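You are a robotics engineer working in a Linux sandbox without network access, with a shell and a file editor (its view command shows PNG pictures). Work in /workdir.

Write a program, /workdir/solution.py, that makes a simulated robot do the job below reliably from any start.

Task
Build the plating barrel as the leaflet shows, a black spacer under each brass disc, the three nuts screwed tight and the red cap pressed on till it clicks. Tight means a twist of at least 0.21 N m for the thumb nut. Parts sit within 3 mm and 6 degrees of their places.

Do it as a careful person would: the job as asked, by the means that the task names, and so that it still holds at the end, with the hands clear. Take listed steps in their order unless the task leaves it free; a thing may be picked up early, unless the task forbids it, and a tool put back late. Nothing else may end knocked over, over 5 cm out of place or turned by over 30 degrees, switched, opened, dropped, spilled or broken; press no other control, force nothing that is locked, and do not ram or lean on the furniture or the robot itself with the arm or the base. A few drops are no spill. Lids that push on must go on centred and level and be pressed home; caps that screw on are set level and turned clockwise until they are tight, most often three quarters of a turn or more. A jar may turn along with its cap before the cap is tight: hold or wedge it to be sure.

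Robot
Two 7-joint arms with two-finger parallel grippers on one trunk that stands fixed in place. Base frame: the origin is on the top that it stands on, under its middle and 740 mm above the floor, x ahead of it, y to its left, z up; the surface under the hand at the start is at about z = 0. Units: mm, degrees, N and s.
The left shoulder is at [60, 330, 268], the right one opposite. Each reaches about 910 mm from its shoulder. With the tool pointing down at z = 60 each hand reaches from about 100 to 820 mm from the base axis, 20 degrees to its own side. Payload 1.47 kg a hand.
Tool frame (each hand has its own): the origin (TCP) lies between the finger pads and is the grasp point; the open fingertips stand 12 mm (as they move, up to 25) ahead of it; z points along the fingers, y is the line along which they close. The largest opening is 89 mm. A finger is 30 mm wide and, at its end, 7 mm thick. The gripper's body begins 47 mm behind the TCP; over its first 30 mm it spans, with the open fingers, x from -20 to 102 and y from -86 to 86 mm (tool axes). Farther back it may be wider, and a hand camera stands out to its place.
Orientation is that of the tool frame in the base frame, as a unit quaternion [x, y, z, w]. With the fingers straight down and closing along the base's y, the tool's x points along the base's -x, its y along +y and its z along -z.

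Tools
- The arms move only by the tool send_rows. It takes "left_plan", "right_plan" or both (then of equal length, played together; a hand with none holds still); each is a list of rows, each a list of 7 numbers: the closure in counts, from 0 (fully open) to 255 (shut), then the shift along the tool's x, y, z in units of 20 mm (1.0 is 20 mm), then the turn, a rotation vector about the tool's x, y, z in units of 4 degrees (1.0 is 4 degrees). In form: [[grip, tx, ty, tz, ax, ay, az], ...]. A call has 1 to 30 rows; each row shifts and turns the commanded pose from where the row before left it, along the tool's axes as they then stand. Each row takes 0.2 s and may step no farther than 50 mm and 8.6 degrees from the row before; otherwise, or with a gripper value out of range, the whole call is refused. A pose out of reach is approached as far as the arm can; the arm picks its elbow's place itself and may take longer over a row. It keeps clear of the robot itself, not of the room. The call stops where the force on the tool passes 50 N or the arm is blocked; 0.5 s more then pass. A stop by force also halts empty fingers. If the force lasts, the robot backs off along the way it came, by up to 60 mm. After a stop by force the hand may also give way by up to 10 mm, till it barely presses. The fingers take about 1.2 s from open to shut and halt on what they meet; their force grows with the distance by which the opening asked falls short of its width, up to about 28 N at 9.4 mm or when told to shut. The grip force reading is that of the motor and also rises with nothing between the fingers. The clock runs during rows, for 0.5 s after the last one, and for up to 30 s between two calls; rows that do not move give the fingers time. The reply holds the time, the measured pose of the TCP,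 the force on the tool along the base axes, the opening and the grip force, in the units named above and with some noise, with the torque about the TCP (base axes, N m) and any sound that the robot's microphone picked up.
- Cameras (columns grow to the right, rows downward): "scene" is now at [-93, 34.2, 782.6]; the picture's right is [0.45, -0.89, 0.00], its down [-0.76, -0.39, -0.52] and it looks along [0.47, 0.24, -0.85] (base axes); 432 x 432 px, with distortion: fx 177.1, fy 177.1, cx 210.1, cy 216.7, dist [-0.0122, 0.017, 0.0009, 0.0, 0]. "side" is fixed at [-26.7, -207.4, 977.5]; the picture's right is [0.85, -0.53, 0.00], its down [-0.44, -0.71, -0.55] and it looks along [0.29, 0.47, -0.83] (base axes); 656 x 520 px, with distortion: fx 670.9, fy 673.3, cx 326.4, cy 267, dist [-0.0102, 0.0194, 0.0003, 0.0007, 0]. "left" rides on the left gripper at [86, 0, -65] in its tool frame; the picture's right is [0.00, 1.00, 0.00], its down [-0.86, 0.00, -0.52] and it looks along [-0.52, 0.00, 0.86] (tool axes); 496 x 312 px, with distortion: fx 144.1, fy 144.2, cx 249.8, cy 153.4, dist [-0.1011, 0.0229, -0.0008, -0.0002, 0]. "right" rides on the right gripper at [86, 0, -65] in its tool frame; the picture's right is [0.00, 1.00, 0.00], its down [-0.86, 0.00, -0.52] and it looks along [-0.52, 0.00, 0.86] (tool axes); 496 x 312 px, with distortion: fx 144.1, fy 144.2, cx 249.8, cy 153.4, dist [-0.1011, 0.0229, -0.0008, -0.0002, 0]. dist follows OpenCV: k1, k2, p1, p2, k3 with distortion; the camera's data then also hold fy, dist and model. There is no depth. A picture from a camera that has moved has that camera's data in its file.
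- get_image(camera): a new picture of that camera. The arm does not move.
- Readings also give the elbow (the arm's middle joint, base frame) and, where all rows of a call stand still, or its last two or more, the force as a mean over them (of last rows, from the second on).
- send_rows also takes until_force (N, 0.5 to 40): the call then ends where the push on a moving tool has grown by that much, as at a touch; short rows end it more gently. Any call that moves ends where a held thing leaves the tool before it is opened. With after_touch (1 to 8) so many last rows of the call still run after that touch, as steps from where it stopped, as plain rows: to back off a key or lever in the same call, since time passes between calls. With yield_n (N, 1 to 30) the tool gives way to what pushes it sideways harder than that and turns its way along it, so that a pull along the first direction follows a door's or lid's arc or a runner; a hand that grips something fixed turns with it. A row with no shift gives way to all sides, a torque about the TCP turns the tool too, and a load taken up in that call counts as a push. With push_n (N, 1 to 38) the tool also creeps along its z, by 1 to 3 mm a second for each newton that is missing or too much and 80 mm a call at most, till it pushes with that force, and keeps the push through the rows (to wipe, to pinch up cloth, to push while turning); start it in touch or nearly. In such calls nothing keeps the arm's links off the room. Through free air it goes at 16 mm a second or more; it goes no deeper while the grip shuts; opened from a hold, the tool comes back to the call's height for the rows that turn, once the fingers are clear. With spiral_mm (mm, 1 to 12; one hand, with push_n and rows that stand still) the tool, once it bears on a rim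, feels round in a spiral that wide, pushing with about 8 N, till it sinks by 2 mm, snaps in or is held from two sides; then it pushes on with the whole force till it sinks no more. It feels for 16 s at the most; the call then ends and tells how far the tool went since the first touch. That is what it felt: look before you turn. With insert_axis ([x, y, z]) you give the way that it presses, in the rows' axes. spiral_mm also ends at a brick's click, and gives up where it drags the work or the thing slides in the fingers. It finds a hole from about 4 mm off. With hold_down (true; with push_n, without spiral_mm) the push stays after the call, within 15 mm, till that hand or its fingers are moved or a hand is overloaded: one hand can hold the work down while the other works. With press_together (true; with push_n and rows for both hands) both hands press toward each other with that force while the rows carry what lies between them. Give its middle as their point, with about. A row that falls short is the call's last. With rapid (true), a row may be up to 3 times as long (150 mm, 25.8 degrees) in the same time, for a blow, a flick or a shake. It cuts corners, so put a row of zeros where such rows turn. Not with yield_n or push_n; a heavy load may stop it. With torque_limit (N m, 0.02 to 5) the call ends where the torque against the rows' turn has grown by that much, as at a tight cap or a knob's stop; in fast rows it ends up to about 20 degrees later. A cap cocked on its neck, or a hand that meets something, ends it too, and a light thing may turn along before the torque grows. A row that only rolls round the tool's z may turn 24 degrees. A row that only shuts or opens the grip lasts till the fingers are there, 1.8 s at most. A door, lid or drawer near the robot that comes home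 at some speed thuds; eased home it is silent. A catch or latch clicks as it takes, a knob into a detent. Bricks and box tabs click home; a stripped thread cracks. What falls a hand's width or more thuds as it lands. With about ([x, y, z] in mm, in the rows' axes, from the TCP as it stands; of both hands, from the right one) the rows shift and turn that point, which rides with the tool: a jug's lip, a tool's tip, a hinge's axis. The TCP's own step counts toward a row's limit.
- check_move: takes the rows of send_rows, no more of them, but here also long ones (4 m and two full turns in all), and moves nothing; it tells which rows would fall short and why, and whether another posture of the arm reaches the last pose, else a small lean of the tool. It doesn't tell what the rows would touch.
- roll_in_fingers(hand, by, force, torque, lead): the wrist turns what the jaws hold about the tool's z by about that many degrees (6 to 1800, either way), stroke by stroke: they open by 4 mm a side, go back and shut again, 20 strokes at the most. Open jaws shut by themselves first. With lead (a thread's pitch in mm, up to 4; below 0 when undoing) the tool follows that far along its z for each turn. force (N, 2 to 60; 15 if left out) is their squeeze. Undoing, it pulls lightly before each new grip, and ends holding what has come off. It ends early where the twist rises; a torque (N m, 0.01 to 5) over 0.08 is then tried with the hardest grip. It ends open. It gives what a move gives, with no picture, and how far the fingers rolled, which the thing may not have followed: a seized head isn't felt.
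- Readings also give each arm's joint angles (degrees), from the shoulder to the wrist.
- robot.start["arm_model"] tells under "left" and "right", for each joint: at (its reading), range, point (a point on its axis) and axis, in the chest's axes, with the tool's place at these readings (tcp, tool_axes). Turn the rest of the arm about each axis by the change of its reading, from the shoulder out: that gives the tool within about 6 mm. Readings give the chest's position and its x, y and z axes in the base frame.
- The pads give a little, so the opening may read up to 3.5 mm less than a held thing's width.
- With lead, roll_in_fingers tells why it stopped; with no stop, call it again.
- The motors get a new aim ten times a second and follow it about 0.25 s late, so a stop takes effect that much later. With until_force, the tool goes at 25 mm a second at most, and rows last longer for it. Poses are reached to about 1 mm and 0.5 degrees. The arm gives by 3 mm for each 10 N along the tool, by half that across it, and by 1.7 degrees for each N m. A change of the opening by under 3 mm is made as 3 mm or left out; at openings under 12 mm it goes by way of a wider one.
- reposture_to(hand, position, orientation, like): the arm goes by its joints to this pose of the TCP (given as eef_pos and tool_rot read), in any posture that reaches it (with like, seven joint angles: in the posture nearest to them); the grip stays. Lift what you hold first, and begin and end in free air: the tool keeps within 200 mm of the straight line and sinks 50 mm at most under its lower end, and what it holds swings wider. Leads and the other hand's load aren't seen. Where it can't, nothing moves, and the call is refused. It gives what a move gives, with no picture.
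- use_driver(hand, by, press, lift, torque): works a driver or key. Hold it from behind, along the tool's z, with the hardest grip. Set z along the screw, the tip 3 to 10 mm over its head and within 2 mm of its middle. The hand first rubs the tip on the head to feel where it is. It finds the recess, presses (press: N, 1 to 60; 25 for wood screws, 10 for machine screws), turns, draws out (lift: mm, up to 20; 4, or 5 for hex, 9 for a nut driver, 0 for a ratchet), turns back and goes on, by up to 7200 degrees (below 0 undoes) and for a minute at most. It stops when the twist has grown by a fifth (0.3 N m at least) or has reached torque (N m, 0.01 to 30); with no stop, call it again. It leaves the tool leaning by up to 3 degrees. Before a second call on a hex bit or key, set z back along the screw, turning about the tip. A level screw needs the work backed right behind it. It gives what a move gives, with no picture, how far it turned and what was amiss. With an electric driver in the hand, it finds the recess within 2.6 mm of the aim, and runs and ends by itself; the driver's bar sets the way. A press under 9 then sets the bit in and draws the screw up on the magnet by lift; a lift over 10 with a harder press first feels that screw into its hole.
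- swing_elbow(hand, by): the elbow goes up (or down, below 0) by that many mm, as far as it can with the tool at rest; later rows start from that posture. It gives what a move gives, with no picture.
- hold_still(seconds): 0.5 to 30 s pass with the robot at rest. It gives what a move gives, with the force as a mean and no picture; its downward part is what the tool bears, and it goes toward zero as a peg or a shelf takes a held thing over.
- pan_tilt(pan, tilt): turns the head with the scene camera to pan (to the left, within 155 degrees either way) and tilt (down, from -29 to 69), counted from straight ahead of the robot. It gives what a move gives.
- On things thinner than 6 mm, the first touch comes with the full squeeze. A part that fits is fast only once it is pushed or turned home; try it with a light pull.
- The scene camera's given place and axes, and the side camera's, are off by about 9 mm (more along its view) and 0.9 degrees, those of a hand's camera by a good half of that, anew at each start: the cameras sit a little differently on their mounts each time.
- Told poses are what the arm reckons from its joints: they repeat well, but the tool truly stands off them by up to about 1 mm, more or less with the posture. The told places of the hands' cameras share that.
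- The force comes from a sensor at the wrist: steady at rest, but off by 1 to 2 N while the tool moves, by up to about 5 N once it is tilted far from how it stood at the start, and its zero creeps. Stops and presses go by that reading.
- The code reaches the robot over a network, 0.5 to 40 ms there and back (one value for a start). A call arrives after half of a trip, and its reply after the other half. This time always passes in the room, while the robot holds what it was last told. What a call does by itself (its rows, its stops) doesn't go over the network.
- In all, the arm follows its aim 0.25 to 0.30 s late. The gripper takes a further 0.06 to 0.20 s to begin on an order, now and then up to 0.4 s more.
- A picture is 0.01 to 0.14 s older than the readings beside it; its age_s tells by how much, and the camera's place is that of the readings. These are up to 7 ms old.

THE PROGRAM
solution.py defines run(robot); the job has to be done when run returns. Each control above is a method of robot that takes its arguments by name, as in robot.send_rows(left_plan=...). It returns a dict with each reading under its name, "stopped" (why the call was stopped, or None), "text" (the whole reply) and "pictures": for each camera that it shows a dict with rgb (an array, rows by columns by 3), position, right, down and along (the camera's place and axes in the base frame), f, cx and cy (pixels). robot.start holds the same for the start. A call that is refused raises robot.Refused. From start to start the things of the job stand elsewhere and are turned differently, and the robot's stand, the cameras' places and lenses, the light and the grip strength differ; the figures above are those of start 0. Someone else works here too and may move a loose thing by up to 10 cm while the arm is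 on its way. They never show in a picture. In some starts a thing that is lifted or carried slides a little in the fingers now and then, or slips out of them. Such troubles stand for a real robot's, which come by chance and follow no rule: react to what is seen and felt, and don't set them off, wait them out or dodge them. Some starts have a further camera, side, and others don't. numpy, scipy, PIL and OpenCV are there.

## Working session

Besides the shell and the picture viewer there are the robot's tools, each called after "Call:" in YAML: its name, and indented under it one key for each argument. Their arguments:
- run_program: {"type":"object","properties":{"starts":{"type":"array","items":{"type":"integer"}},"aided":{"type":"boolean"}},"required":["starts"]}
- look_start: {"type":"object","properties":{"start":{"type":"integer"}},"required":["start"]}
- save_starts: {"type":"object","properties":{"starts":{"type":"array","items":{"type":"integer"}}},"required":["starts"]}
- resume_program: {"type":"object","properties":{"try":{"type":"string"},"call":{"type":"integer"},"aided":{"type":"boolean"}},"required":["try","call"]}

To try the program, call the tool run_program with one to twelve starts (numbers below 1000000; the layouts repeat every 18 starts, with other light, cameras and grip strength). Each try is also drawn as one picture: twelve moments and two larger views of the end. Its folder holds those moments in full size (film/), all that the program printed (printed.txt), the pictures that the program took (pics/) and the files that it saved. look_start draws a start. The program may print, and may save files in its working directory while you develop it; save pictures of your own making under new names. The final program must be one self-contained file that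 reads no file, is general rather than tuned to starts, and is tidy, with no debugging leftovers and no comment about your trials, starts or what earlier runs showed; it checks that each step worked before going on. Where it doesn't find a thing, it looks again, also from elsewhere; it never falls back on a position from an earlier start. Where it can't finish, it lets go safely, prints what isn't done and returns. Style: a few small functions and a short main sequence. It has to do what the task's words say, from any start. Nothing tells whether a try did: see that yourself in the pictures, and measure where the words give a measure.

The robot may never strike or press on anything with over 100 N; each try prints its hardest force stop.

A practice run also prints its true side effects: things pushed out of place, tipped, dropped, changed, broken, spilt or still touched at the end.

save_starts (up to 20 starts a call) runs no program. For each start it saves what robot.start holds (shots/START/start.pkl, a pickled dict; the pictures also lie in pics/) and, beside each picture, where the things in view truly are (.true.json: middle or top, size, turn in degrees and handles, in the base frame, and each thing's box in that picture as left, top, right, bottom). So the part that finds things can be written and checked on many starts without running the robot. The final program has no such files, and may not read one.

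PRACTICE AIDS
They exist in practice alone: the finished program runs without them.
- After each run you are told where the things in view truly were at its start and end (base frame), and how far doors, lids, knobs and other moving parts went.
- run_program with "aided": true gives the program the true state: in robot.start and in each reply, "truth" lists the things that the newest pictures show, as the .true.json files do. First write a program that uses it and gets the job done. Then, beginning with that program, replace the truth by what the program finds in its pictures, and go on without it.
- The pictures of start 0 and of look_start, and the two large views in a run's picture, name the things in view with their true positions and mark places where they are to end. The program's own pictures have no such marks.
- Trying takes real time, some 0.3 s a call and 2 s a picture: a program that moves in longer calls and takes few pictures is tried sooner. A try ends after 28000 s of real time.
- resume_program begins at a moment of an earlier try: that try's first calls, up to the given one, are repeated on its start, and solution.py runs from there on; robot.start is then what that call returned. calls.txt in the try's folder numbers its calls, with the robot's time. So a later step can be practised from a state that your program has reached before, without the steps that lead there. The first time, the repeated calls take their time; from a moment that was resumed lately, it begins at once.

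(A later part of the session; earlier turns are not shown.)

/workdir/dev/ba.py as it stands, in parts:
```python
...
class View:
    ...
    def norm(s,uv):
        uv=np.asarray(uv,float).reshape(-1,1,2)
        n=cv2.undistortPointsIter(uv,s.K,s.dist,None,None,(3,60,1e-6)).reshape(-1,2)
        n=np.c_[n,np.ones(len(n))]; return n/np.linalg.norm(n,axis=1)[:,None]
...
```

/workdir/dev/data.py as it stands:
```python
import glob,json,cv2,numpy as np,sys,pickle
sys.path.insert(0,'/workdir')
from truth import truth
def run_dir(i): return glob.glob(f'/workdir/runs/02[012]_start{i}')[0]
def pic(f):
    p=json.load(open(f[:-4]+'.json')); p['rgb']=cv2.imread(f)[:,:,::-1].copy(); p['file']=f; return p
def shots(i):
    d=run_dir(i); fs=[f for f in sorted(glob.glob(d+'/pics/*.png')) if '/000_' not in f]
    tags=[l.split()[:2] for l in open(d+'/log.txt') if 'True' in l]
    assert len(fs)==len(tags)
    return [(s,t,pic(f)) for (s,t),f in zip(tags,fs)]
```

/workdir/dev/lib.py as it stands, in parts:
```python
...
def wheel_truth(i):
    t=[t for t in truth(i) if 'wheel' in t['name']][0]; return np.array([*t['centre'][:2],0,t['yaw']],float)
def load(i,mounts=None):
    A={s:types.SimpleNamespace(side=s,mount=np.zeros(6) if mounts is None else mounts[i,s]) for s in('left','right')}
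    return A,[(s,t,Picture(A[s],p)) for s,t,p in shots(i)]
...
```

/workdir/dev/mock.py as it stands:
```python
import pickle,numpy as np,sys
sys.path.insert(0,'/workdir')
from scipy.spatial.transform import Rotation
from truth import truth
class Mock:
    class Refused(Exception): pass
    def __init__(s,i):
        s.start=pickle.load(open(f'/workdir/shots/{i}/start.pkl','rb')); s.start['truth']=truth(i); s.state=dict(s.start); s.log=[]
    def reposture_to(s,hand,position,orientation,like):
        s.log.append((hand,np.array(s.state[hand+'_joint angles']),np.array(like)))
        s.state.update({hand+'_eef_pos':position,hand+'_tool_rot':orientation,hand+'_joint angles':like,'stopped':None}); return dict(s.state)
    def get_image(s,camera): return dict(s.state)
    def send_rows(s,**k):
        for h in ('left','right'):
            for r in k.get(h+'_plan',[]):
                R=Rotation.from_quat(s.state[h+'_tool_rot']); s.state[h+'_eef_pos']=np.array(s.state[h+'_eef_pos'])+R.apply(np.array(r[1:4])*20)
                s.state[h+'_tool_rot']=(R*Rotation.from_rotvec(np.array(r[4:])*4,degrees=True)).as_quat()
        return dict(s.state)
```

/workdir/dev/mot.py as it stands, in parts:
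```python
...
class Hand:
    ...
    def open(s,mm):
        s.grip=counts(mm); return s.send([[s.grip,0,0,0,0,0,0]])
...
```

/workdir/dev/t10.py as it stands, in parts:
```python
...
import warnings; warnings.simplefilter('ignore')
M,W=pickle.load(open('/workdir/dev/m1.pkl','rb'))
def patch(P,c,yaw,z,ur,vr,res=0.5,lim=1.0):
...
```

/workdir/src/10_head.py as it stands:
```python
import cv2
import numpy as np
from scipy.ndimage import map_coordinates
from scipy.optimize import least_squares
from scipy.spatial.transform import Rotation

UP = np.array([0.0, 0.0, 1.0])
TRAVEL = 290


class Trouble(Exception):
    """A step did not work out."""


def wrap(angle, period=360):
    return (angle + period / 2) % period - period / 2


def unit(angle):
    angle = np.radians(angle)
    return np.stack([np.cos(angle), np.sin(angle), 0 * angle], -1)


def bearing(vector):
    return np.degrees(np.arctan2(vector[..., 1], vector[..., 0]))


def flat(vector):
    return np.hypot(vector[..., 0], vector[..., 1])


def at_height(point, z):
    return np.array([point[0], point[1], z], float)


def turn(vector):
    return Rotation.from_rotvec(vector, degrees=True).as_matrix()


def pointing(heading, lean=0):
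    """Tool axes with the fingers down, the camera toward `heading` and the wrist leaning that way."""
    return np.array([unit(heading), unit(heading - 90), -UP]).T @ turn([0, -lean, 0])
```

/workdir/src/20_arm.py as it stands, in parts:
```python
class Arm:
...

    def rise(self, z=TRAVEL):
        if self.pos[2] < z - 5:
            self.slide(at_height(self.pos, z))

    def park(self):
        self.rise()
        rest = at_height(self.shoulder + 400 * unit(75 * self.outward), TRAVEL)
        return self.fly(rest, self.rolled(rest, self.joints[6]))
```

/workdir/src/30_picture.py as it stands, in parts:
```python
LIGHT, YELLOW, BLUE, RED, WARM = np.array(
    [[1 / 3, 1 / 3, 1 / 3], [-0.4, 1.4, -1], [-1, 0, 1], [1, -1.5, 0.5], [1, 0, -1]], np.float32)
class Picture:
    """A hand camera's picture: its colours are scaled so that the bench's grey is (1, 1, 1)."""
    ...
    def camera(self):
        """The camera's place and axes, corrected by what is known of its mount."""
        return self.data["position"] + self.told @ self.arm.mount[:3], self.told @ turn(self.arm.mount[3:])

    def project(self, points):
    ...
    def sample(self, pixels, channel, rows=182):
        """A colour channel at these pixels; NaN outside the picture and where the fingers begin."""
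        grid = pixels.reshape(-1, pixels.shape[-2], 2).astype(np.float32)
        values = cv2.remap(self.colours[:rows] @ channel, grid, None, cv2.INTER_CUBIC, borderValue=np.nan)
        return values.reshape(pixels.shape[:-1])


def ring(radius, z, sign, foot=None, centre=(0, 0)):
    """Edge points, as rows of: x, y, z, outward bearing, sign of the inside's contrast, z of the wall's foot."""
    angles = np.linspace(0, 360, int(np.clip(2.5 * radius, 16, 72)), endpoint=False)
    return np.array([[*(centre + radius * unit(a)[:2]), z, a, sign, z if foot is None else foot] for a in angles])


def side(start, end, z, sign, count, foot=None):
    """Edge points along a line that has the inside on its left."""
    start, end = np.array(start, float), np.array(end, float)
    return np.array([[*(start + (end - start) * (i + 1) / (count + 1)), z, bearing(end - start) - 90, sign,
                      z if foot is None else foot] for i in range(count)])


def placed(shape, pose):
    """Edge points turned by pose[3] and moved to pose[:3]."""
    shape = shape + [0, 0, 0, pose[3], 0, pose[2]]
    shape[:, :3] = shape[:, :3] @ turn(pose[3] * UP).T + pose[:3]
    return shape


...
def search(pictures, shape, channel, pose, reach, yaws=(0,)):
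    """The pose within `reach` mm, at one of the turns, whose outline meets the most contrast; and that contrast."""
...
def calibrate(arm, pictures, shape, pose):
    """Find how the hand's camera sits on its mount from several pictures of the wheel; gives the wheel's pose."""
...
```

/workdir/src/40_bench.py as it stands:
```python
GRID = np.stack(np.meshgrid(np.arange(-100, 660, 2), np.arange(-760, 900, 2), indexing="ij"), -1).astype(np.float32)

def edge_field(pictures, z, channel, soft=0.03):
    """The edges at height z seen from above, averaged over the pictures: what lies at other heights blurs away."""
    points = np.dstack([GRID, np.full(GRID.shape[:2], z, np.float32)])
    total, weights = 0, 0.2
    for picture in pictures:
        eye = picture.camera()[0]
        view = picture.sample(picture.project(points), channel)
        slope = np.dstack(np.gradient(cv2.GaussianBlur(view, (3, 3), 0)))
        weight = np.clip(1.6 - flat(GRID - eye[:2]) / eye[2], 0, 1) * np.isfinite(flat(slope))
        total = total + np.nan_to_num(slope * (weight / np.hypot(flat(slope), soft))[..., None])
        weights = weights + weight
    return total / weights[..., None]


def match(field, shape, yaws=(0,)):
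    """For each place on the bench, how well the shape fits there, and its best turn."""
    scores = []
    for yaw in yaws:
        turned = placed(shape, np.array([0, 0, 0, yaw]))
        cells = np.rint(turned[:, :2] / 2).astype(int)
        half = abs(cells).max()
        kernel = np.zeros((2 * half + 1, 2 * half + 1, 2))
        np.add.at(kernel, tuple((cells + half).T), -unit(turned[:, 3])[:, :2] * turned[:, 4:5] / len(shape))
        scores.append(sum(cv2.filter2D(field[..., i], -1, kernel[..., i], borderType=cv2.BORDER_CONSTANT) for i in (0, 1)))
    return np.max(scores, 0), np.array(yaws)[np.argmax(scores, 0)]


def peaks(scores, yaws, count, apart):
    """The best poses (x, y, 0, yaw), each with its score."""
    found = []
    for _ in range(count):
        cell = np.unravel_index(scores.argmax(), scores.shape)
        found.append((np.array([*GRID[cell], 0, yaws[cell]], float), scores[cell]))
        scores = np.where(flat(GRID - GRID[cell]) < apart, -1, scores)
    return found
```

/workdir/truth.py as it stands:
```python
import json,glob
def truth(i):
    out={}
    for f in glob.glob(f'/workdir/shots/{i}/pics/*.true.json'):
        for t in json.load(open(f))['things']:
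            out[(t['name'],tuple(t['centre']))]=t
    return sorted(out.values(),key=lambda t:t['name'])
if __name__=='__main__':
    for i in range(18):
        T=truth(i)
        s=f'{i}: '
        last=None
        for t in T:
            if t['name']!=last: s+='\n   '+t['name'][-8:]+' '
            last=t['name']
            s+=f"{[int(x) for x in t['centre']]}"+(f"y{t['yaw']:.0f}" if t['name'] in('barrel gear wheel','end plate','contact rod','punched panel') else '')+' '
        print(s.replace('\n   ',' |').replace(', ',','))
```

View /workdir/view/a.png

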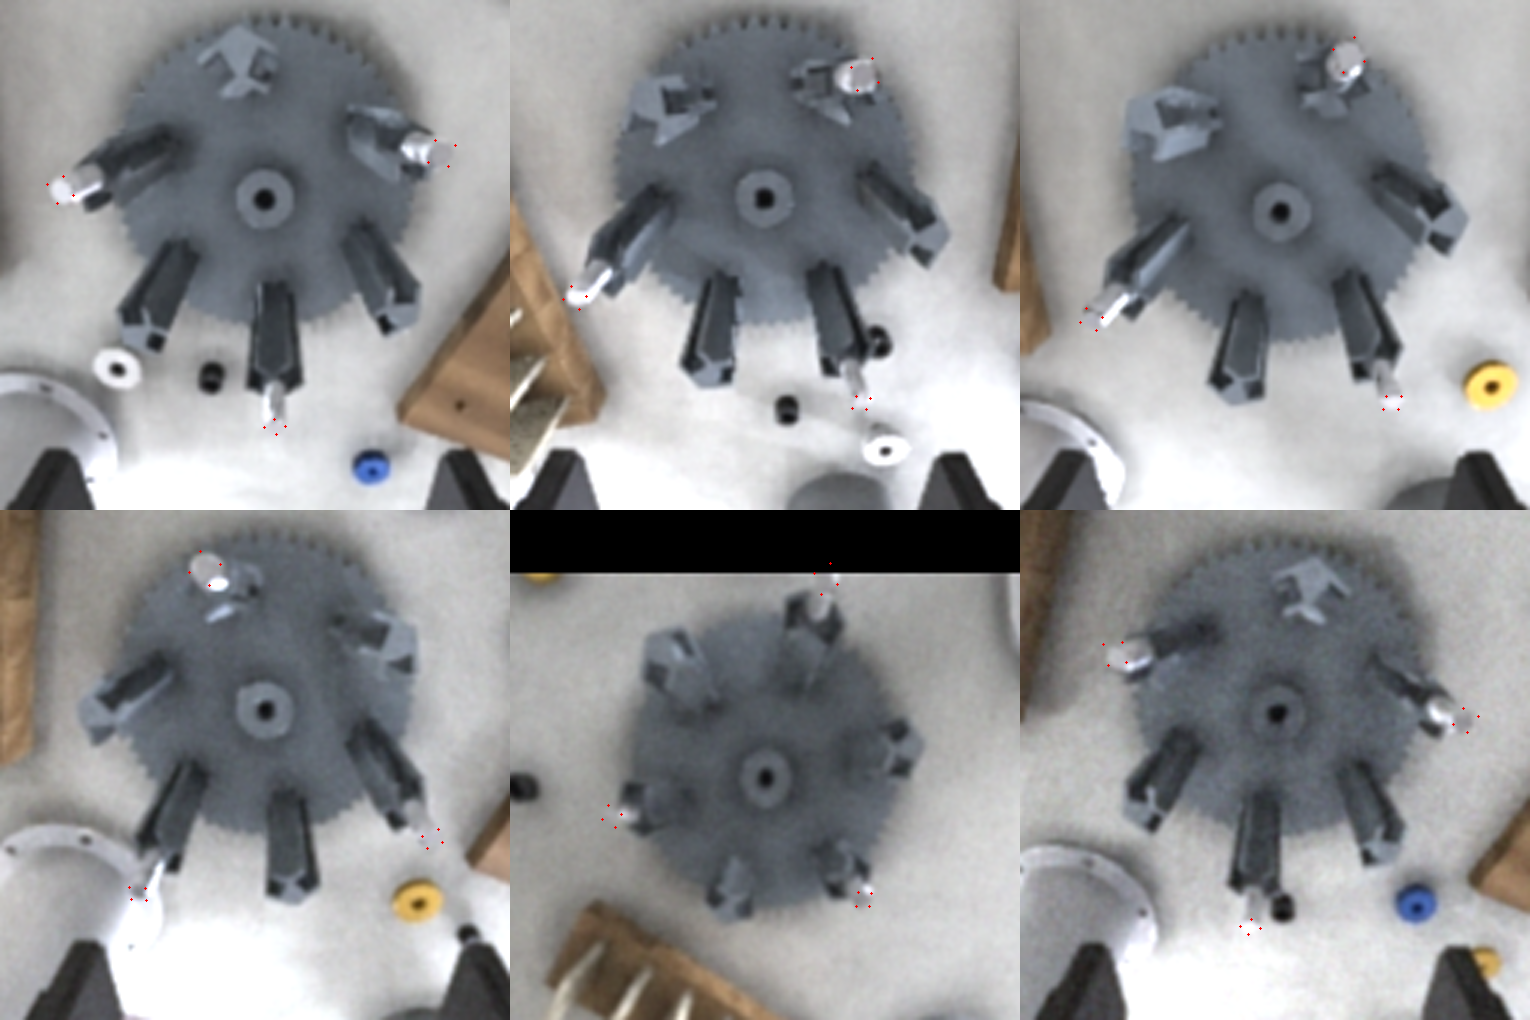

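```bash
cd /workdir; cat > src/35_shapes.py <<'E'
def box(length, width, z, sign, foot=None):
    corners = np.array([[1, 1], [-1, 1], [-1, -1], [1, -1], [1, 1]]) * [length / 2, width / 2]
    return np.vstack([side(a, b, z, sign, int(max(2, flat(b - a) / 7)), foot) for a, b in zip(corners, corners[1:])])


def copies(shape, angles):
    return np.vstack([placed(shape, np.array([0, 0, 0, angle])) for angle in angles])


def slot(filled):
    """The tops of the two half posts beside the wheel's slot on the x axis, and of a panel between them."""
    corners = [(45.4, 26.2), (45.4, 19), (48.4, 19), (48.4, 25.7), (56, 25.7), (56, 19.2), (58.5, 19.2), (58.5, 33.8)]
    half = np.vstack([side(a, b, 107.5, sign, count) for a, b, sign, count
                      in zip(corners, corners[1:], (0, 0, 1, 1, 1, 0, 0), (3, 1, 2, 3, 2, 1, 5))])
    if filled:
        half = np.vstack([half[half[:, 4] == 0], side((54.4, 0), (54.4, 20), 106, 1, 3), side((49.6, 20), (49.6, 0), 106, 1, 3)])
    return np.vstack([half, half * [1, -1, 1, -1, 1, 1]])


def wheel_shape(filled=()):
    return np.vstack([copies(slot(angle in filled), [angle]) for angle in SLOTS] + [ring(80.5, 16, -1)])


SLOTS, STUDS = (30, 90, 150, 210, 270, 330), (0, 120, 240)
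HUB = np.vstack([ring(15, 26, 1), ring(5.5, 26, -1), ring(5.5, 26, -1)])
PLATE = np.vstack([ring(76, 10, -1, 0)[::2], ring(19, 24, 1)[::2], ring(10, 24, -1)])
PANEL = box(48, 5, 90, 1)

Kind = namedtuple("Kind", "solids shape channel width tips period", defaults=(None, LIGHT, 0, 0, 15))
KINDS = {  # solids: half length, half width, rounding, top; tips: height of the fingertips in a grip
    "mast": Kind([(0, 0, 52, 900)]),
    "base": Kind([(0, 0, 72, 300)]),
    "leaflet": Kind([(0, 215, 0, 275)], np.vstack([side((0, 210), (0, -210), 3, 1, 40), side((0, -210), (14, -210), 3, 1, 4),
                                                   side((14, 210), (0, 210), 3, 1, 4)])),
    "tray": Kind([(115, 95, 0, 18)], box(230, 190, 18, 1), WARM),
    "rack": Kind([(35, 108, 0, 30)], box(70, 216, 30, 1), WARM),
    "wheel": Kind([(0, 0, 81, 16), (0, 0, 68, 131), (0, 0, 10, 160)], np.vstack([wheel_shape(), HUB])),
    "plate": Kind([(0, 0, 76, 10), (0, 0, 19, 24)], np.vstack([PLATE, copies(ring(5, 10, -1, centre=(61.5, 0)), STUDS)]),
                  LIGHT, 37.5, 11.5, 120),
    "panel": Kind([(24, 2.5, 0, 90)], PANEL, LIGHT, 4.8, 76, 180),
    "rod": Kind([(0, 0, 12, 14), (0, 0, 5, 131)], ring(5, 131, 1), RED, 10, 104),
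    "spacer": Kind([(0, 0, 9, 16)], ring(9, 16, -1, 0), LIGHT, 18, 2.5),
    "disc": Kind([(0, 0, 18, 8)], np.vstack([ring(18, 8, 1, 0), ring(5.5, 8, -1)]), YELLOW, 36, 1),
    "nut": Kind([(0, 0, 15, 16)], ring(15, 16, 1, 0), BLUE, 29.6, 3.5),
    "bush": Kind([(0, 0, 16, 22)], np.vstack([ring(16, 22, 1, 18), ring(5.5, 22, -1)]), LIGHT, 32, 14),
    "cap": Kind([(0, 0, 9.5, 20)], ring(9.5, 20, 1, 0), RED, 18.8, 7),
}


class Thing:
    """Something on the bench, with the pose (x, y, z, yaw) of its foot."""

    def __init__(self, name, pose):
        self.name, self.kind, self.pose = name, KINDS[name], np.array(pose, float)

    def at(self, x, y, z=0, yaw=0):
        """A pose given in the thing's own frame."""
        return self.pose + [*(turn(self.pose[3] * UP) @ [x, y, z]), yaw]

    def distance(self, points):
        local = (points - self.pose[:3]) @ turn(self.pose[3] * UP)
        if self.name == "leaflet":  # it leans back by 30 degrees on a stand
            local[..., 0] = np.minimum(local[..., 0] * 0.866 - local[..., 2] * 0.5, 0)
        return np.min([np.hypot(np.maximum(flat(np.maximum(abs(local[..., :2]) - [x, y], 0)) - rounding, 0),
                                np.maximum(local[..., 2] - top, 0)) for x, y, rounding, top in self.kind.solids], 0)
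E
python3 - <<'E'
s=open('/workdir/src/10_head.py').read()
s="from collections import namedtuple\n\n"+s
open('/workdir/src/10_head.py','w').write(s)
s=open('/workdir/src/20_arm.py').read()
s=s.replace('''    def rise(self''','''    def look(self):
        return Picture(self, self.robot.get_image(camera=self.side)["pictures"][self.side])

    def rise(self''')
open('/workdir/src/20_arm.py','w').write(s)
s=open('/workdir/src/40_bench.py').read()
s=s.replace("soft=0.03","soft=0.05")
s=s.replace('''    """The best poses (x, y, 0, yaw), each with its score."""''','''    """The best poses (x, y, 0, yaw), each with its score."""''')
s+='''

def clearance(points, things):
    return np.min([thing.distance(points) for thing in things], 0)


def nearest_views(pictures, pose, count):
    return sorted(pictures, key=lambda picture: flat(picture.project(pose[:3]) - [248, 95]))[:count]


def spot_wheel(pictures):
    """The wheel's rough pose, up to a sixth of a turn: the slate-coloured disc that bears six posts."""
    discs = match(edge_field(pictures, 12, WARM + LIGHT / 3, 0.03), np.vstack([ring(78, 0, -1), ring(82, 0, -1)]))
    tried = [search([picture], KINDS["wheel"].shape, LIGHT, pose, 18, range(0, 60, 4))
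             for pose, _ in peaks(*discs, 3, 100) for picture in nearest_views(pictures, pose, 2)]
    return max(tried, key=lambda found: found[1])


def turned_to_stud(pictures, pose):
    """Of the wheel's two poses, the one with a bright stud on its x axis."""
    wheel = Thing("wheel", pose)
    feet = np.array([wheel.at(*61.5 * unit(angle)[:2], 109)[:3] for angle in range(0, 360, 60)])
    light = np.array([picture.sample(picture.project(feet), LIGHT) for picture in pictures])
    return wheel.at(0, 0, 0, 60 * (np.nanmean(light[:, 1::2]) > np.nanmean(light[:, ::2])))


def spot(pictures, name, z, count, others, yaws=(0,)):
    """The likeliest poses, with scores, of things of a kind that stand at height z clear of the others."""
    kind = KINDS[name]
    scores, turns = match(edge_field(pictures, z + kind.shape[:, [2, 5]].mean(), kind.channel), kind.shape, yaws)
    free = clearance(np.dstack([GRID, np.full(scores.shape, z + 1)]), others) > 0.5
    return [(pose + [0, 0, z, 0], score) for pose, score in peaks(np.where(free, scores, -1), turns, count, 30)]
'''
open('/workdir/src/40_bench.py','w').write(s)
E
cd dev; cat > t16.py <<'E'
from lib import *
M,W=pickle.load(open('/workdir/dev/m1.pkl','rb'))
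for i in range(18):
    A,S=load(i); P=[p for s,t,p in S if t=='survey']; w=wheel_truth(i)+[0,0,0,60]; t=time.time()
    discs = match(edge_field(P, 12, WARM + LIGHT / 3, 0.03), np.vstack([ring(78, 0, -1), ring(82, 0, -1)]))
    o=[(flat(pose-w)<30,round(float(s),2),[round(float(search([p], KINDS["wheel"].shape, LIGHT, pose, 18, range(0, 60, 4))[1]),2) for p in nearest_views(P,pose,2)]) for pose,s in peaks(*discs,3,100)]
    pose,s=spot_wheel(P); t1=time.time()-t
    r=[]
    for sd in A:
        Q=[p for s_,t,p in S if t=='wheel' and s_==sd]
        q=calibrate(A[sd],Q,KINDS['wheel'].shape,pose); q=turned_to_stud(Q,q); r.append(wrap(q-w,120)[[0,1,3]]); r.append(np.round(A[sd].mount-M[i,sd],1)[:3])
    print(i,*[('W' if a else '-')+f"{b}{c}" for a,b,c in o],wrap(pose-w,60)[[0,1,3]].round(),*[np.round(x,1) for x in r],round(t1,1))
E
python3 t16.py
```

```text
0 -0.53[0.22, 0.18] W0.36[0.52, 0.38] -0.23[0.12, 0.08] [-3. -4. -1.] [-0.2  0.5 -1. ] [-0.1 -0.  -0. ] [-0.1 -0.1 -0. ] [-0.1 -0.  -0.1] 2.4
1 -0.48[0.23, 0.19] W0.29[0.54, 0.33] -0.2[0.12, 0.08] [-0.  6.  1.] [-0.4 -0.4 -0.7] [ 0.   0.1 -0. ] [ 0.2 -0.3 -0.2] [ 0.  -0.1 -0.1] 2.0
2 -0.45[0.18, 0.21] W0.32[0.48, 0.32] -0.18[0.11, 0.07] [-4. -6.  1.] [ 0.3 -0.   0.1] [-0.1  0.1 -0. ] [ 0.7 -0.   0. ] [-0.1  0.1  0. ] 2.1
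3 -0.46[0.2, 0.24] W0.36[0.54, 0.55] -0.2[0.12, 0.09] [ 6. -6.  0.] [0.9 1.  0.2] [-0.   0.1  0.1] [ 0.6  1.  -0.2] [ 0.1 -0.1 -0.1] 2.3
4 -0.47[0.21, 0.21] W0.36[0.58, 0.48] -0.19[0.12, 0.08] [-0.  4. -2.] [-0.1 -0.8 -0.1] [-0.   0.1  0. ] [-0.1 -0.2  0.2] [0.2 0.  0. ] 2.3
5 -0.45[0.2, 0.17] W0.35[0.55, 0.4] -0.19[0.2, 0.0] [-4.  0.  0.] [ 0.2 -0.4  0.5] [-0.1  0.  -0.1] [-1.2 -0.2  0.4] [ 0.  -0.1 -0.1] 2.8
6 -0.47[0.23, 0.21] W0.37[0.46, 0.35] -0.19[0.22, 0.0] [-0. -1.  1.] [-0.6  0.3  0.6] [-0.1  0.2 -0. ] [-0.3  0.   0.6] [-0.1  0.1 -0.1] 2.3
7 -0.5[0.23, 0.23] W0.37[0.36, 0.39] -0.21[0.22, 0.21] [-3.  4.  1.] [-0.2  0.1  0.1] [ 0.1  0.  -0.1] [-0.4 -0.   0.3] [-0.  0. -0.] 2.5
8 -0.41[0.18, 0.06] W0.35[0.5, 0.4] -0.21[0.12, 0.09] [ 2.  3. -2.] [ 0.1 -0.2 -0.3] [-0.  0.  0.] [-0.2 -0.7  0.6] [-0.2  0.1  0. ] 2.7
9 -0.47[0.23, 0.19] W0.33[0.53, 0.33] -0.21[0.14, 0.12] [ 3. -1. -3.] [ 0.5 -0.3 -0.6] [-0.1  0.  -0. ] [ 0.4 -1.1  0.4] [ 0.2  0.1 -0. ] 2.7
10 -0.46[0.15, 0.24] W0.33[0.44, 0.45] -0.22[0.15, 0.15] [-4.  0.  0.] [-0.5 -0.5 -0.4] [ 0.1  0.  -0.1] [-0.6 -0.1 -0.3] [-0.   0.2 -0. ] 2.8
11 -0.54[0.25, 0.23] W0.29[0.48, 0.35] -0.19[0.12, 0.06] [-1. -2. -1.] [ 0.4  0.1 -0.8] [ 0.1  0.1 -0. ] [ 0.2 -0.1  0.1] [ 0.2 -0.2  0. ] 2.9
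12 -0.48[0.22, 0.19] W0.25[0.34, 0.06] -0.21[0.16, 0.07] [-9.  3.  2.] [ 0.3 -0.   0.4] [-0.  0. -0.] [ 0.5 -0.3  0.1] [-0.  -0.1 -0. ] 2.7
13 -0.51[0.22, 0.21] W0.38[0.54, 0.21] -0.17[0.22, 0.0] [-3. -0. -1.] [ 0.6 -0.7 -0.3] [ 0.1  0.1 -0. ] [ 0.2 -0.5 -0.2] [ 0.1  0.1 -0.1] 2.5
14 -0.45[0.23, 0.22] W0.32[0.49, 0.47] -0.15[0.09, 0.06] [-4.  5. -1.] [ 0.4 -0.8 -0. ] [-0.1  0.  -0.1] [ 0.1 -0.2 -0.1] [ 0.2 -0.1 -0.1] 2.5
15 -0.41[0.22, 0.21] W0.33[0.42, 0.33] -0.21[0.0, 0.0] [ 2. -4.  2.] [-0.3  0.4 -0.1] [0.6 0.6 0.7] [ 0.5 -0.1  0.4] [ 0.1  0.  -0. ] 2.4
16 -0.45[0.21, 0.22] W0.41[0.54, 0.44] -0.21[0.18, 0.2] [0. 1. 2.] [ 0.1 -0.2  0.1] [-0.   0.2 -0.1] [-0.5 -0.3  0.1] [0.1 0.2 0.1] 2.6
17 -0.51[0.21, 0.19] W0.32[0.44, 0.24] -0.18[0.12, 0.08] [ 1. -0. -2.] [-0.3  0.4 -0.2] [-0.   0.1 -0. ] [-0.7  0.1 -0.3] [ 0.2  0.1 -0. ] 2.5/workdir/src/30_picture.py:68: RuntimeWarning: invalid value encountered in divide
  return pixels, np.c_[-along[:, 1], along[:, 0]] / flat(along)[:, None]
```

```bash
cd /workdir; python3 - <<'E'
s=open('/workdir/src/30_picture.py').read()
s=s.replace("/ flat(along)[:, None]","/ (flat(along)[:, None] + 1e-9)")
open('/workdir/src/30_picture.py','w').write(s)
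s=open('/workdir/src/40_bench.py').read()
s=s[:s.index('def spot(')]+'''def spot(pictures, name, z, allowed=True, count=1, yaws=(0,)):
    """The likeliest things of a kind with their feet at height z, each with its score."""
    kind = KINDS[name]
    field = edge_field(pictures, z + kind.shape[:, [2, 5]].mean(), kind.channel)
    scores, turns = match(field, kind.shape, yaws)
    return [(Thing(name, pose + [0, 0, z, 0]), score)
            for pose, score in peaks(np.where(allowed, scores, -1), turns, count, max(25, 1.5 * flat(kind.shape).max()))]


def spot_rack(pictures, allowed=True):
    """The rack, by its wood and the row of panels in it."""
    row = np.vstack([placed(PANEL, [0, y, 0, 0]) for y in RACK_SLOTS])
    wood, tops = edge_field(pictures, 30, WARM), edge_field(pictures, 98, LIGHT)
    yaws = np.arange(0, 180, 3)
    scores = np.array([match(wood, KINDS["rack"].shape, [yaw])[0] + match(tops, row, [yaw])[0] for yaw in yaws])
    pose, score = peaks(np.where(allowed, scores.max(0) / 2, -1), yaws[scores.argmax(0)], 1, 1)[0]
    return Thing("rack", pose), score


class Bench:
    """The two arms and all that is known to stand in their way."""

    def __init__(self, robot):
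        self.arms = [Arm(robot, "left"), Arm(robot, "right")]
        self.things = [Thing("mast", [0, 0, 0, 0])] + [Thing("base", [*arm.shoulder[:2], 0, 0]) for arm in self.arms]
        self.working = self.arms[1]

    def named(self, name):
        return [thing for thing in self.things if thing.name == name]

    def other(self, arm):
        return self.arms[arm is self.arms[0]]

    def use(self, arm):
        if arm is not self.working and not self.working.park():
            raise Trouble(f"the {self.working.side} arm cannot get out of the way")
        self.working = arm

    def free(self, room):
        """The grid cells that are so far from every known thing."""
        return clearance(np.dstack([GRID, np.zeros(GRID.shape[:2])]), self.things) > room

    def overview(self):
        pictures = []
        for arm in self.arms:
            self.use(arm)
            arm.rise()
            for direction, radius, roll in OVERVIEW[arm.side]:
                if arm.fly(at_height(arm.shoulder + radius * unit(direction), TRAVEL), pointing(direction + roll)):
                    pictures.append(arm.look())
        return pictures

    def circle(self, arm, centre):
        """Pictures of the wheel from all round."""
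        self.use(arm)
        pictures, away = [], unit(bearing(centre - self.other(arm).shoulder))
        for roll, z, back in ((135, 190, 40), (45, 190, 40), (0, 250, 86), (-45, 190, 40), (-135, 190, 40)):
            for shift in (0, 50, 100):
                heading = bearing(centre - arm.shoulder) + roll
                out = centre - back * unit(heading) + shift * away - arm.shoulder
                pos = at_height(arm.shoulder + unit(bearing(out)) * np.clip(flat(out), 180, 660), z)
                if arm.fly(pos, pointing(heading)):
                    pictures.append(arm.look())
                    break
        arm.rise()
        return pictures

    def add(self, name, found, least, count=1):
        things = [thing for thing, score in sorted(found, key=lambda one: -one[1])[:count] if score > least]
        if len(things) < count:
            raise Trouble(f"not found: {name}")
        self.things += things
        return things[0]

    def find_furnishings(self, pictures):
        tray = self.add("tray", spot(pictures, "tray", 0, self.free(60), yaws=range(0, 180, 3)), 0.4)
        rack = self.add("rack", [spot_rack(pictures, self.free(20))], 0.35)
        self.add("plate", spot(pictures, "plate", 0, self.free(60), yaws=range(0, 120, 4)), 0.3)
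        self.things += [Thing("panel", rack.at(0, y, 8)) for y in RACK_SLOTS]
        self.things += [leaflet for leaflet, score in spot(pictures, "leaflet", 0, self.free(15) & (GRID[..., 0] > 300), 2,
                                                           range(-25, 26)) if score > 0.4]
        cap = spot(pictures, "cap", 18, self.on(tray))[0][0]
        tray.pose[3] += 180 * ((cap.pose - tray.pose)[:3] @ unit(tray.pose[3] + 90) < 0)
        self.things += [Thing("rod", tray.at(-84, 62, 9)), Thing("cap", tray.at(28, 62, 18))]

    def on(self, tray):
        return tray.distance(np.dstack([GRID, np.zeros(GRID.shape[:2])])) == 0

    def spot_parts(self, pictures, name, count, near=True):
        """Small parts of a kind, on the bench or on the tray."""
        tray = self.named("tray")[0]
        bore = flat(GRID - tray.at(-28, 62)[:2]) < 16
        others = [thing for thing in self.things if thing is not tray]
        free = near & (clearance(np.dstack([GRID, np.zeros(GRID.shape[:2])]), others) > KINDS[name].width / 2)
        levels = [(0, ~self.on(tray)), (18, self.on(tray) & ~bore)] + [(6, bore)] * (name == "bush")
        return [found for z, where in levels for found in spot(pictures, name, z, free & where, count)]
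'''
s=s.replace('''.astype(np.float32)

''','''.astype(np.float32)
OVERVIEW = {  # bearing and distance from the shoulder, and turn of the camera
    "left": ((45, 330, 0), (0, 320, 0), (-45, 380, 0), (-50, 520, 130), (-40, 260, 130), (40, 260, 130)),
    "right": ((0, 320, 0), (45, 380, 0), (35, 420, 130), (50, 260, 130))}

''',1)
open('/workdir/src/40_bench.py','w').write(s)
s=open('/workdir/src/35_shapes.py').read()
s=s.replace("SLOTS, STUDS = (30, 90, 150, 210, 270, 330), (0, 120, 240)","SLOTS, STUDS, RACK_SLOTS = range(30, 360, 60), range(0, 360, 120), range(-85, 86, 34)")
open('/workdir/src/35_shapes.py','w').write(s)
E
cd dev; cat > t17.py <<'E'
from lib import *
from mock import Mock
from t10 import patch,show
M,W=pickle.load(open('/workdir/dev/m1.pkl','rb'))
out={}
for i in range(18):
    A,S=load(i,M); P=[p for s,t,p in S if t in('survey','wheel')]; tr=truth(i); t=time.time()
    b=Bench(Mock(i)); b.things.append(Thing('wheel',W[i,'left']+[0,0,0,60]))
    log=[]; add=b.add
    def add2(name,found,least,count=1):
        f=sorted([s for _,s in found],reverse=True); log.append(f"{name} {f[count-1]:.2f}"+(f"/{f[count]:.2f}" if len(f)>count else '')); return add(name,found,0,count)
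    b.add=add2
    b.find_furnishings(P)
    for n,c in(('nut',3),('disc',3),('bush',1),('spacer',3)): b.add(n,b.spot_parts(P,n,c+1),0,c)
    err={}
    for t_ in tr:
        n=[k for k in KINDS if k in t_['name']][0]
        e=min(np.linalg.norm(x.pose[:3]-[*t_['centre'][:2],t_['foot_top_z'][0]]) for x in b.named(n)); err[n]=max(err.get(n,0),round(e))
    print(i,*log,len(b.named('leaflet')),'|',*[f"{k[:3]}{v}" for k,v in err.items()],round(time.time()-t))
    out[i]=[(x.name,x.pose) for x in b.things]
pickle.dump(out,open('scenes.pkl','wb'))
E
python3 t17.py
```

```text
0 tray 0.63 rack 0.38 plate 0.41 nut 0.72/0.32 disc 0.62/0.19 bush 0.89/0.28 spacer 0.71/0.55 2 | whe1 bus2 dis2 rod2 pla1 pan4 spa1 25
1 tray 0.63 rack 0.49 plate 0.35 nut 0.73/0.36 disc 0.63/0.20 bush 0.85/0.30 spacer 0.67/0.62 2 | whe1 bus1 dis1 rod1 pla2 pan2 spa2 26
2 tray 0.56 rack 0.53 plate 0.33 nut 0.75/0.33 disc 0.58/0.12 bush 0.87/0.23 spacer 0.79/0.64 2 | whe0 bus1 dis1 rod2 pla1 pan1 spa1 33
3 tray 0.54 rack 0.45 plate 0.40 nut 0.78/0.48 disc 0.58/0.18 bush 0.80/0.24 spacer 0.58/0.55 2 | whe1 bus0 dis1 rod1 pla2 pan3 spa276 31
4 tray 0.56 rack 0.48 plate 0.31 nut 0.75/0.42 disc 0.54/0.19 bush 0.88/0.24 spacer 0.62/0.61 2 | whe1 bus2 dis2 rod3 pla3 pan2 spa229 28
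5 tray 0.61 rack 0.48 plate 0.39 nut 0.74/0.43 disc 0.60/0.14 bush 0.85/0.25 spacer 0.61/0.53 2 | whe0 bus1 dis3 rod1 pla1 pan1 spa2 29
6 tray 0.62 rack 0.50 plate 0.38 nut 0.77/0.35 disc 0.62/0.13 bush 0.84/0.25 spacer 0.73/0.57 2 | whe1 bus1 dis1 rod1 pla2 pan4 spa1 28
7 tray 0.57 rack 0.49 plate 0.30 nut 0.80/0.38 disc 0.60/0.21 bush 0.79/0.25 spacer 0.65/0.62 2 | whe0 bus3 dis2 rod1 pla2 pan1 spa1 27
8 tray 0.60 rack 0.43 plate 0.33 nut 0.77/0.37 disc 0.59/0.13 bush 0.82/0.22 spacer 0.72/0.54 2 | whe0 bus0 dis2 rod3 pla2 pan3 spa1 28
9 tray 0.55 rack 0.41 plate 0.38 nut 0.73/0.40 disc 0.58/0.17 bush 0.81/0.23 spacer 0.63/0.54 2 | whe1 bus1 dis1 rod3 pla0 pan2 spa1 31
10 tray 0.67 rack 0.38 plate 0.34 nut 0.74/0.35 disc 0.73/0.16 bush 0.87/0.26 spacer 0.74/0.55 2 | whe1 bus1 dis2 rod1 pla1 pan3 spa1 28
11 tray 0.54 rack 0.41 plate 0.32 nut 0.77/0.37 disc 0.49/0.12 bush 0.79/0.23 spacer 0.61/0.61 2 | whe0 bus1 dis1 rod1 pla2 pan5 spa248 31
12 tray 0.63 rack 0.48 plate 0.47 nut 0.72/0.36 disc 0.66/0.13 bush 0.78/0.23 spacer 0.72/0.51 2 | whe0 bus1 dis1 rod1 pla1 pan2 spa1 26
13 tray 0.52 rack 0.44 plate 0.30 nut 0.69/0.45 disc 0.56/0.16 bush 0.80/0.34 spacer 0.77/0.50 1 | whe1 bus1 dis3 rod1 pla2 pan7 spa1 25
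14 tray 0.57 rack 0.53 plate 0.34 nut 0.67/0.40 disc 0.51/0.12 bush 0.85/0.33 spacer 0.75/0.56 1 | whe1 bus3 dis3 rod2 pla3 pan4 spa2 27
15 tray 0.59 rack 0.39 plate 0.38 nut 0.77/0.29 disc 0.61/0.20 bush 0.74/0.25 spacer 0.79/0.54 2 | whe1 bus1 dis1 rod1 pla3 pan2 spa1 25
16 tray 0.62 rack 0.44 plate 0.29 nut 0.68/0.40 disc 0.57/0.12 bush 0.85/0.27 spacer 0.66/0.60 2 | whe0 bus1 dis2 rod1 pla1 pan5 spa3 26
17 tray 0.59 rack 0.47 plate 0.45 nut 0.72/0.31 disc 0.65/0.15 bush 0.85/0.35 spacer 0.74/0.48 2 | whe1 bus1 dis2 rod2 pla4 pan1 spa1 24
```

```bash
cd /workdir; python3 - <<'E'
s=open('/workdir/src/40_bench.py').read()
a=s.index('def edge_field');b=s.index('def match(')
s=s[:a]+'''def edge_field(pictures, z, channel, soft=0.08):
    """The edges at height z seen from above, averaged over the pictures: what lies at other heights blurs away."""
    total, weights = np.zeros(GRID.shape, np.float32), np.full(GRID.shape[:2], 0.2, np.float32)
    for picture in pictures:
        eye = picture.camera()[0]
        weight = np.clip(1.6 - flat(GRID - eye[:2]) / eye[2], 0, 1)
        left, top, width, height = cv2.boundingRect(np.uint8(weight > 0))
        part = np.s_[top:top + height, left:left + width]
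        pixels = picture.project(GROUND[part] + z * UP).astype(np.float32)
        view = cv2.remap(np.log(picture.colours[:182]) @ channel, pixels, None, cv2.INTER_LINEAR, borderValue=np.nan)
        slope = np.dstack(np.gradient(cv2.GaussianBlur(view, (3, 3), 0)))
        weight = weight[part] * np.isfinite(flat(slope))
        total[part] += np.nan_to_num(slope * (weight / np.hypot(flat(slope), soft))[..., None])
        weights[part] += weight
    return total / weights[..., None]


'''+s[b:]
s=s.replace("OVERVIEW = {","GROUND = np.dstack([GRID, 0 * GRID[..., 0]])\nOVERVIEW = {")
s=s.replace("np.dstack([GRID, np.zeros(GRID.shape[:2])])","GROUND")
s=s.replace("kernel = np.zeros((2 * half + 1, 2 * half + 1, 2))","kernel = np.zeros((2 * half + 1, 2 * half + 1, 2), np.float32)")
open('/workdir/src/40_bench.py','w').write(s)
E
cd dev; python3 - <<'E'
s=open('t17.py').read()
s=s.replace("""(f"/{f[count]:.2f}" if len(f)>count else ''))""","""(f"/{f[count]:.2f}"+(str(sorted(found,key=lambda o:-o[1])[count][0].pose[:3].astype(int)) if name=='spacer' else '') if len(f)>count else ''))""")
open('t17.py','w').write(s)
E
python3 t17.py
```

```text
0 tray 0.60 rack 0.34 plate 0.40 nut 0.80/0.36 disc 0.49/0.25 bush 0.82/0.24 spacer 0.77/0.52[ 216 -454    0] 2 | whe1 bus2 dis3 rod4 pla1 pan3 spa1 25
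1 tray 0.60 rack 0.45 plate 0.34 nut 0.82/0.43 disc 0.54/0.23 bush 0.77/0.27 spacer 0.72/0.55[ 520 -646    0] 2 | whe1 bus1 dis1 rod3 pla2 pan2 spa2 18
2 tray 0.55 rack 0.50 plate 0.33 nut 0.82/0.39 disc 0.53/0.21 bush 0.81/0.24 spacer 0.82/0.61[ 214 -566    0] 2 | whe0 bus1 dis3 rod4 pla1 pan2 spa1 18
3 tray 0.53 rack 0.43 plate 0.40 nut 0.84/0.50 disc 0.48/0.20 bush 0.69/0.23 spacer 0.66/0.58[ 260 -714    0] 2 | whe1 bus0 dis4 rod3 pla2 pan3 spa2 18
4 tray 0.58 rack 0.44 plate 0.31 nut 0.82/0.47 disc 0.54/0.20 bush 0.79/0.21 spacer 0.68/0.62[ 262 -716    0] 2 | whe1 bus2 dis2 rod4 pla3 pan2 spa3 17
5 tray 0.58 rack 0.45 plate 0.40 nut 0.79/0.36 disc 0.50/0.20 bush 0.76/0.25 spacer 0.71/0.50[ 342 -698    0] 2 | whe0 bus1 dis2 rod3 pla1 pan1 spa2 17
6 tray 0.60 rack 0.46 plate 0.37 nut 0.85/0.38 disc 0.51/0.20 bush 0.77/0.29 spacer 0.78/0.56[ 206 -662    0] 2 | whe1 bus1 dis2 rod3 pla2 pan4 spa2 16
7 tray 0.55 rack 0.47 plate 0.30 nut 0.84/0.40 disc 0.59/0.24 bush 0.72/0.28 spacer 0.73/0.62[ 260 -718    0] 2 | whe0 bus3 dis2 rod4 pla2 pan1 spa1 16
8 tray 0.57 rack 0.41 plate 0.35 nut 0.83/0.38 disc 0.48/0.20 bush 0.78/0.18 spacer 0.76/0.51[ 216 -566    0] 2 | whe0 bus0 dis2 rod4 pla2 pan3 spa1 17
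9 tray 0.53 rack 0.40 plate 0.40 nut 0.81/0.33 disc 0.49/0.25 bush 0.74/0.20 spacer 0.73/0.52[ 346 -600    0] 2 | whe1 bus1 dis2 rod3 pla0 pan2 spa1 16
10 tray 0.63 rack 0.36 plate 0.36 nut 0.80/0.37 disc 0.53/0.26 bush 0.79/0.25 spacer 0.77/0.55[ 340 -596    0] 2 | whe1 bus1 dis3 rod2 pla1 pan2 spa1 16
11 tray 0.57 rack 0.39 plate 0.31 nut 0.82/0.41 disc 0.47/0.16 bush 0.71/0.22 spacer 0.65/0.59[ 264 -714    0] 2 | whe0 bus1 dis3 rod4 pla2 pan5 spa2 16
12 tray 0.58 rack 0.46 plate 0.47 nut 0.83/0.37 disc 0.56/0.19 bush 0.70/0.20 spacer 0.78/0.52[ 270 -728    0] 2 | whe0 bus1 dis3 rod1 pla1 pan2 spa1 16
13 tray 0.49 rack 0.43 plate 0.30 nut 0.77/0.48 disc 0.59/0.18 bush 0.71/0.28 spacer 0.82/0.54[ 82 408   0] 1 | whe1 bus1 dis3 rod5 pla1 pan2 spa1 16
14 tray 0.55 rack 0.52 plate 0.34 nut 0.69/0.46 disc 0.55/0.15 bush 0.76/0.27 spacer 0.82/0.52[ 310 -722    0] 1 | whe1 bus1 dis3 rod4 pla3 pan4 spa2 16
15 tray 0.56 rack 0.38 plate 0.38 nut 0.82/0.35 disc 0.44/0.24 bush 0.66/0.21 spacer 0.84/0.48[ 340 -596    0] 2 | whe1 bus1 dis3 rod2 pla2 pan2 spa1 17
16 tray 0.63 rack 0.41 plate 0.28 nut 0.77/0.44 disc 0.56/0.17 bush 0.73/0.24 spacer 0.70/0.57[ 214 -680    0] 2 | whe0 bus1 dis2 rod4 pla1 pan5 spa1 17
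17 tray 0.55 rack 0.45 plate 0.43 nut 0.83/0.36 disc 0.53/0.26 bush 0.78/0.32 spacer 0.78/0.58[ 296 -596    0] 2 | whe1 bus1 dis2 rod3 pla4 pan1 spa2 15
```

```bash
cd /workdir; python3 - <<'E'
s=open('/workdir/src/40_bench.py').read()
s=s.replace("""        return [found for z, where in levels for found in spot(pictures, name, z, free & where, count)]""",
"""        kit = self.named("wheel") + self.named("rack") + [tray]
        return [(thing, score - clearance(thing.pose[:3], kit) / 1500)
                for z, where in levels for thing, score in spot(pictures, name, z, free & where, count + 3)]""")
s=s.replace("yaws=range(0, 180, 3)), 0.4)","yaws=range(0, 180, 3)), 0.3)").replace("self.free(20))], 0.35)","self.free(20))], 0.2)").replace("yaws=range(0, 120, 4)), 0.3)","yaws=range(0, 120, 4)), 0.18)")
open('/workdir/src/40_bench.py','w').write(s)
E
cd dev; cat > t18.py <<'E'
from lib import *
from mock import Mock
M,W=pickle.load(open('/workdir/dev/m1.pkl','rb')); SC=pickle.load(open('scenes.pkl','rb'))
for i in range(18):
    A,S=load(i,M); P=[p for s,t,p in S if t in('survey','wheel')]
    b=Bench(Mock(i)); T=[Thing(*x) for x in SC[i]]; b.things=T[:4]
    f=lambda r:' '.join(f"{s:.2f}" for t,s in r)
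    o=[f(spot(P,'tray',0,b.free(60),2,range(0,180,3)))]; b.things=T[:5]
    o.append(f([spot_rack(P,b.free(20)),spot_rack(P,b.free(20)&(flat(GRID-T[5].pose[:2])>120)),spot_rack(P,b.free(20)&(flat(GRID-T[5].pose[:2])>20))])); b.things=T[:6]
    o.append(f(spot(P,'plate',0,b.free(60),2,range(0,120,4)))); b.things=T[:13]
    o.append(f(spot(P,'leaflet',0,b.free(15)&(GRID[...,0]>300),3,range(-25,26))))
    o.append(f(spot(P,'cap',18,b.on(T[4]),4)))
    print(i,*o,sep=' | ')
E
python3 t18.py
```

```text
0 | 0.60 0.21 | 0.34 0.15 0.26 | 0.40 0.19 | 0.61 0.55 0.33 | 0.74 0.39 0.17 0.12
1 | 0.60 0.21 | 0.45 0.16 0.32 | 0.34 0.21 | 0.63 0.57 0.33 | 0.76 0.46 0.18 0.18
2 | 0.55 0.19 | 0.50 0.16 0.38 | 0.33 0.20 | 0.62 0.60 0.31 | 0.79 0.38 0.15 0.13
3 | 0.53 0.23 | 0.43 0.13 0.32 | 0.40 0.20 | 0.61 0.44 0.31 | 0.74 0.40 0.17 0.16
4 | 0.58 0.24 | 0.44 0.14 0.33 | 0.31 0.21 | 0.68 0.45 0.21 | 0.77 0.44 0.20 0.17
5 | 0.58 0.19 | 0.45 0.14 0.34 | 0.40 0.21 | 0.55 0.54 0.28 | 0.78 0.39 0.14 0.13
6 | 0.60 0.21 | 0.46 0.16 0.34 | 0.37 0.21 | 0.58 0.51 0.30 | 0.78 0.38 0.18 0.18
7 | 0.55 0.22 | 0.47 0.14 0.35 | 0.30 0.21 | 0.60 0.46 0.30 | 0.78 0.40 0.20 0.19
8 | 0.57 0.20 | 0.41 0.16 0.30 | 0.35 0.19 | 0.55 0.54 0.29 | 0.76 0.39 0.18 0.17
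9 | 0.53 0.21 | 0.40 0.15 0.30 | 0.40 0.19 | 0.56 0.55 0.26 | 0.76 0.33 0.16 0.15
10 | 0.63 0.23 | 0.36 0.16 0.26 | 0.36 0.21 | 0.61 0.60 0.27 | 0.78 0.41 0.12 0.10
11 | 0.57 0.21 | 0.39 0.13 0.30 | 0.31 0.20 | 0.58 0.42 0.30 | 0.76 0.43 0.17 0.15
12 | 0.58 0.21 | 0.46 0.17 0.37 | 0.47 0.19 | 0.57 0.56 0.29 | 0.84 0.37 0.20 0.18
13 | 0.49 0.22 | 0.43 0.15 0.32 | 0.30 0.22 | 0.66 0.35 0.30 | 0.74 0.41 0.24 0.17
14 | 0.55 0.22 | 0.52 0.17 0.39 | 0.34 0.21 | 0.68 0.30 0.29 | 0.66 0.44 0.19 0.18
15 | 0.56 0.20 | 0.38 0.15 0.28 | 0.38 0.18 | 0.60 0.58 0.29 | 0.80 0.33 0.17 0.14
16 | 0.63 0.24 | 0.41 0.14 0.30 | 0.28 0.22 | 0.63 0.42 0.28 | 0.75 0.42 0.19 0.15
17 | 0.55 0.20 | 0.45 0.16 0.34 | 0.43 0.21 | 0.67 0.66 0.18 | 0.83 0.39 0.15 0.14
```

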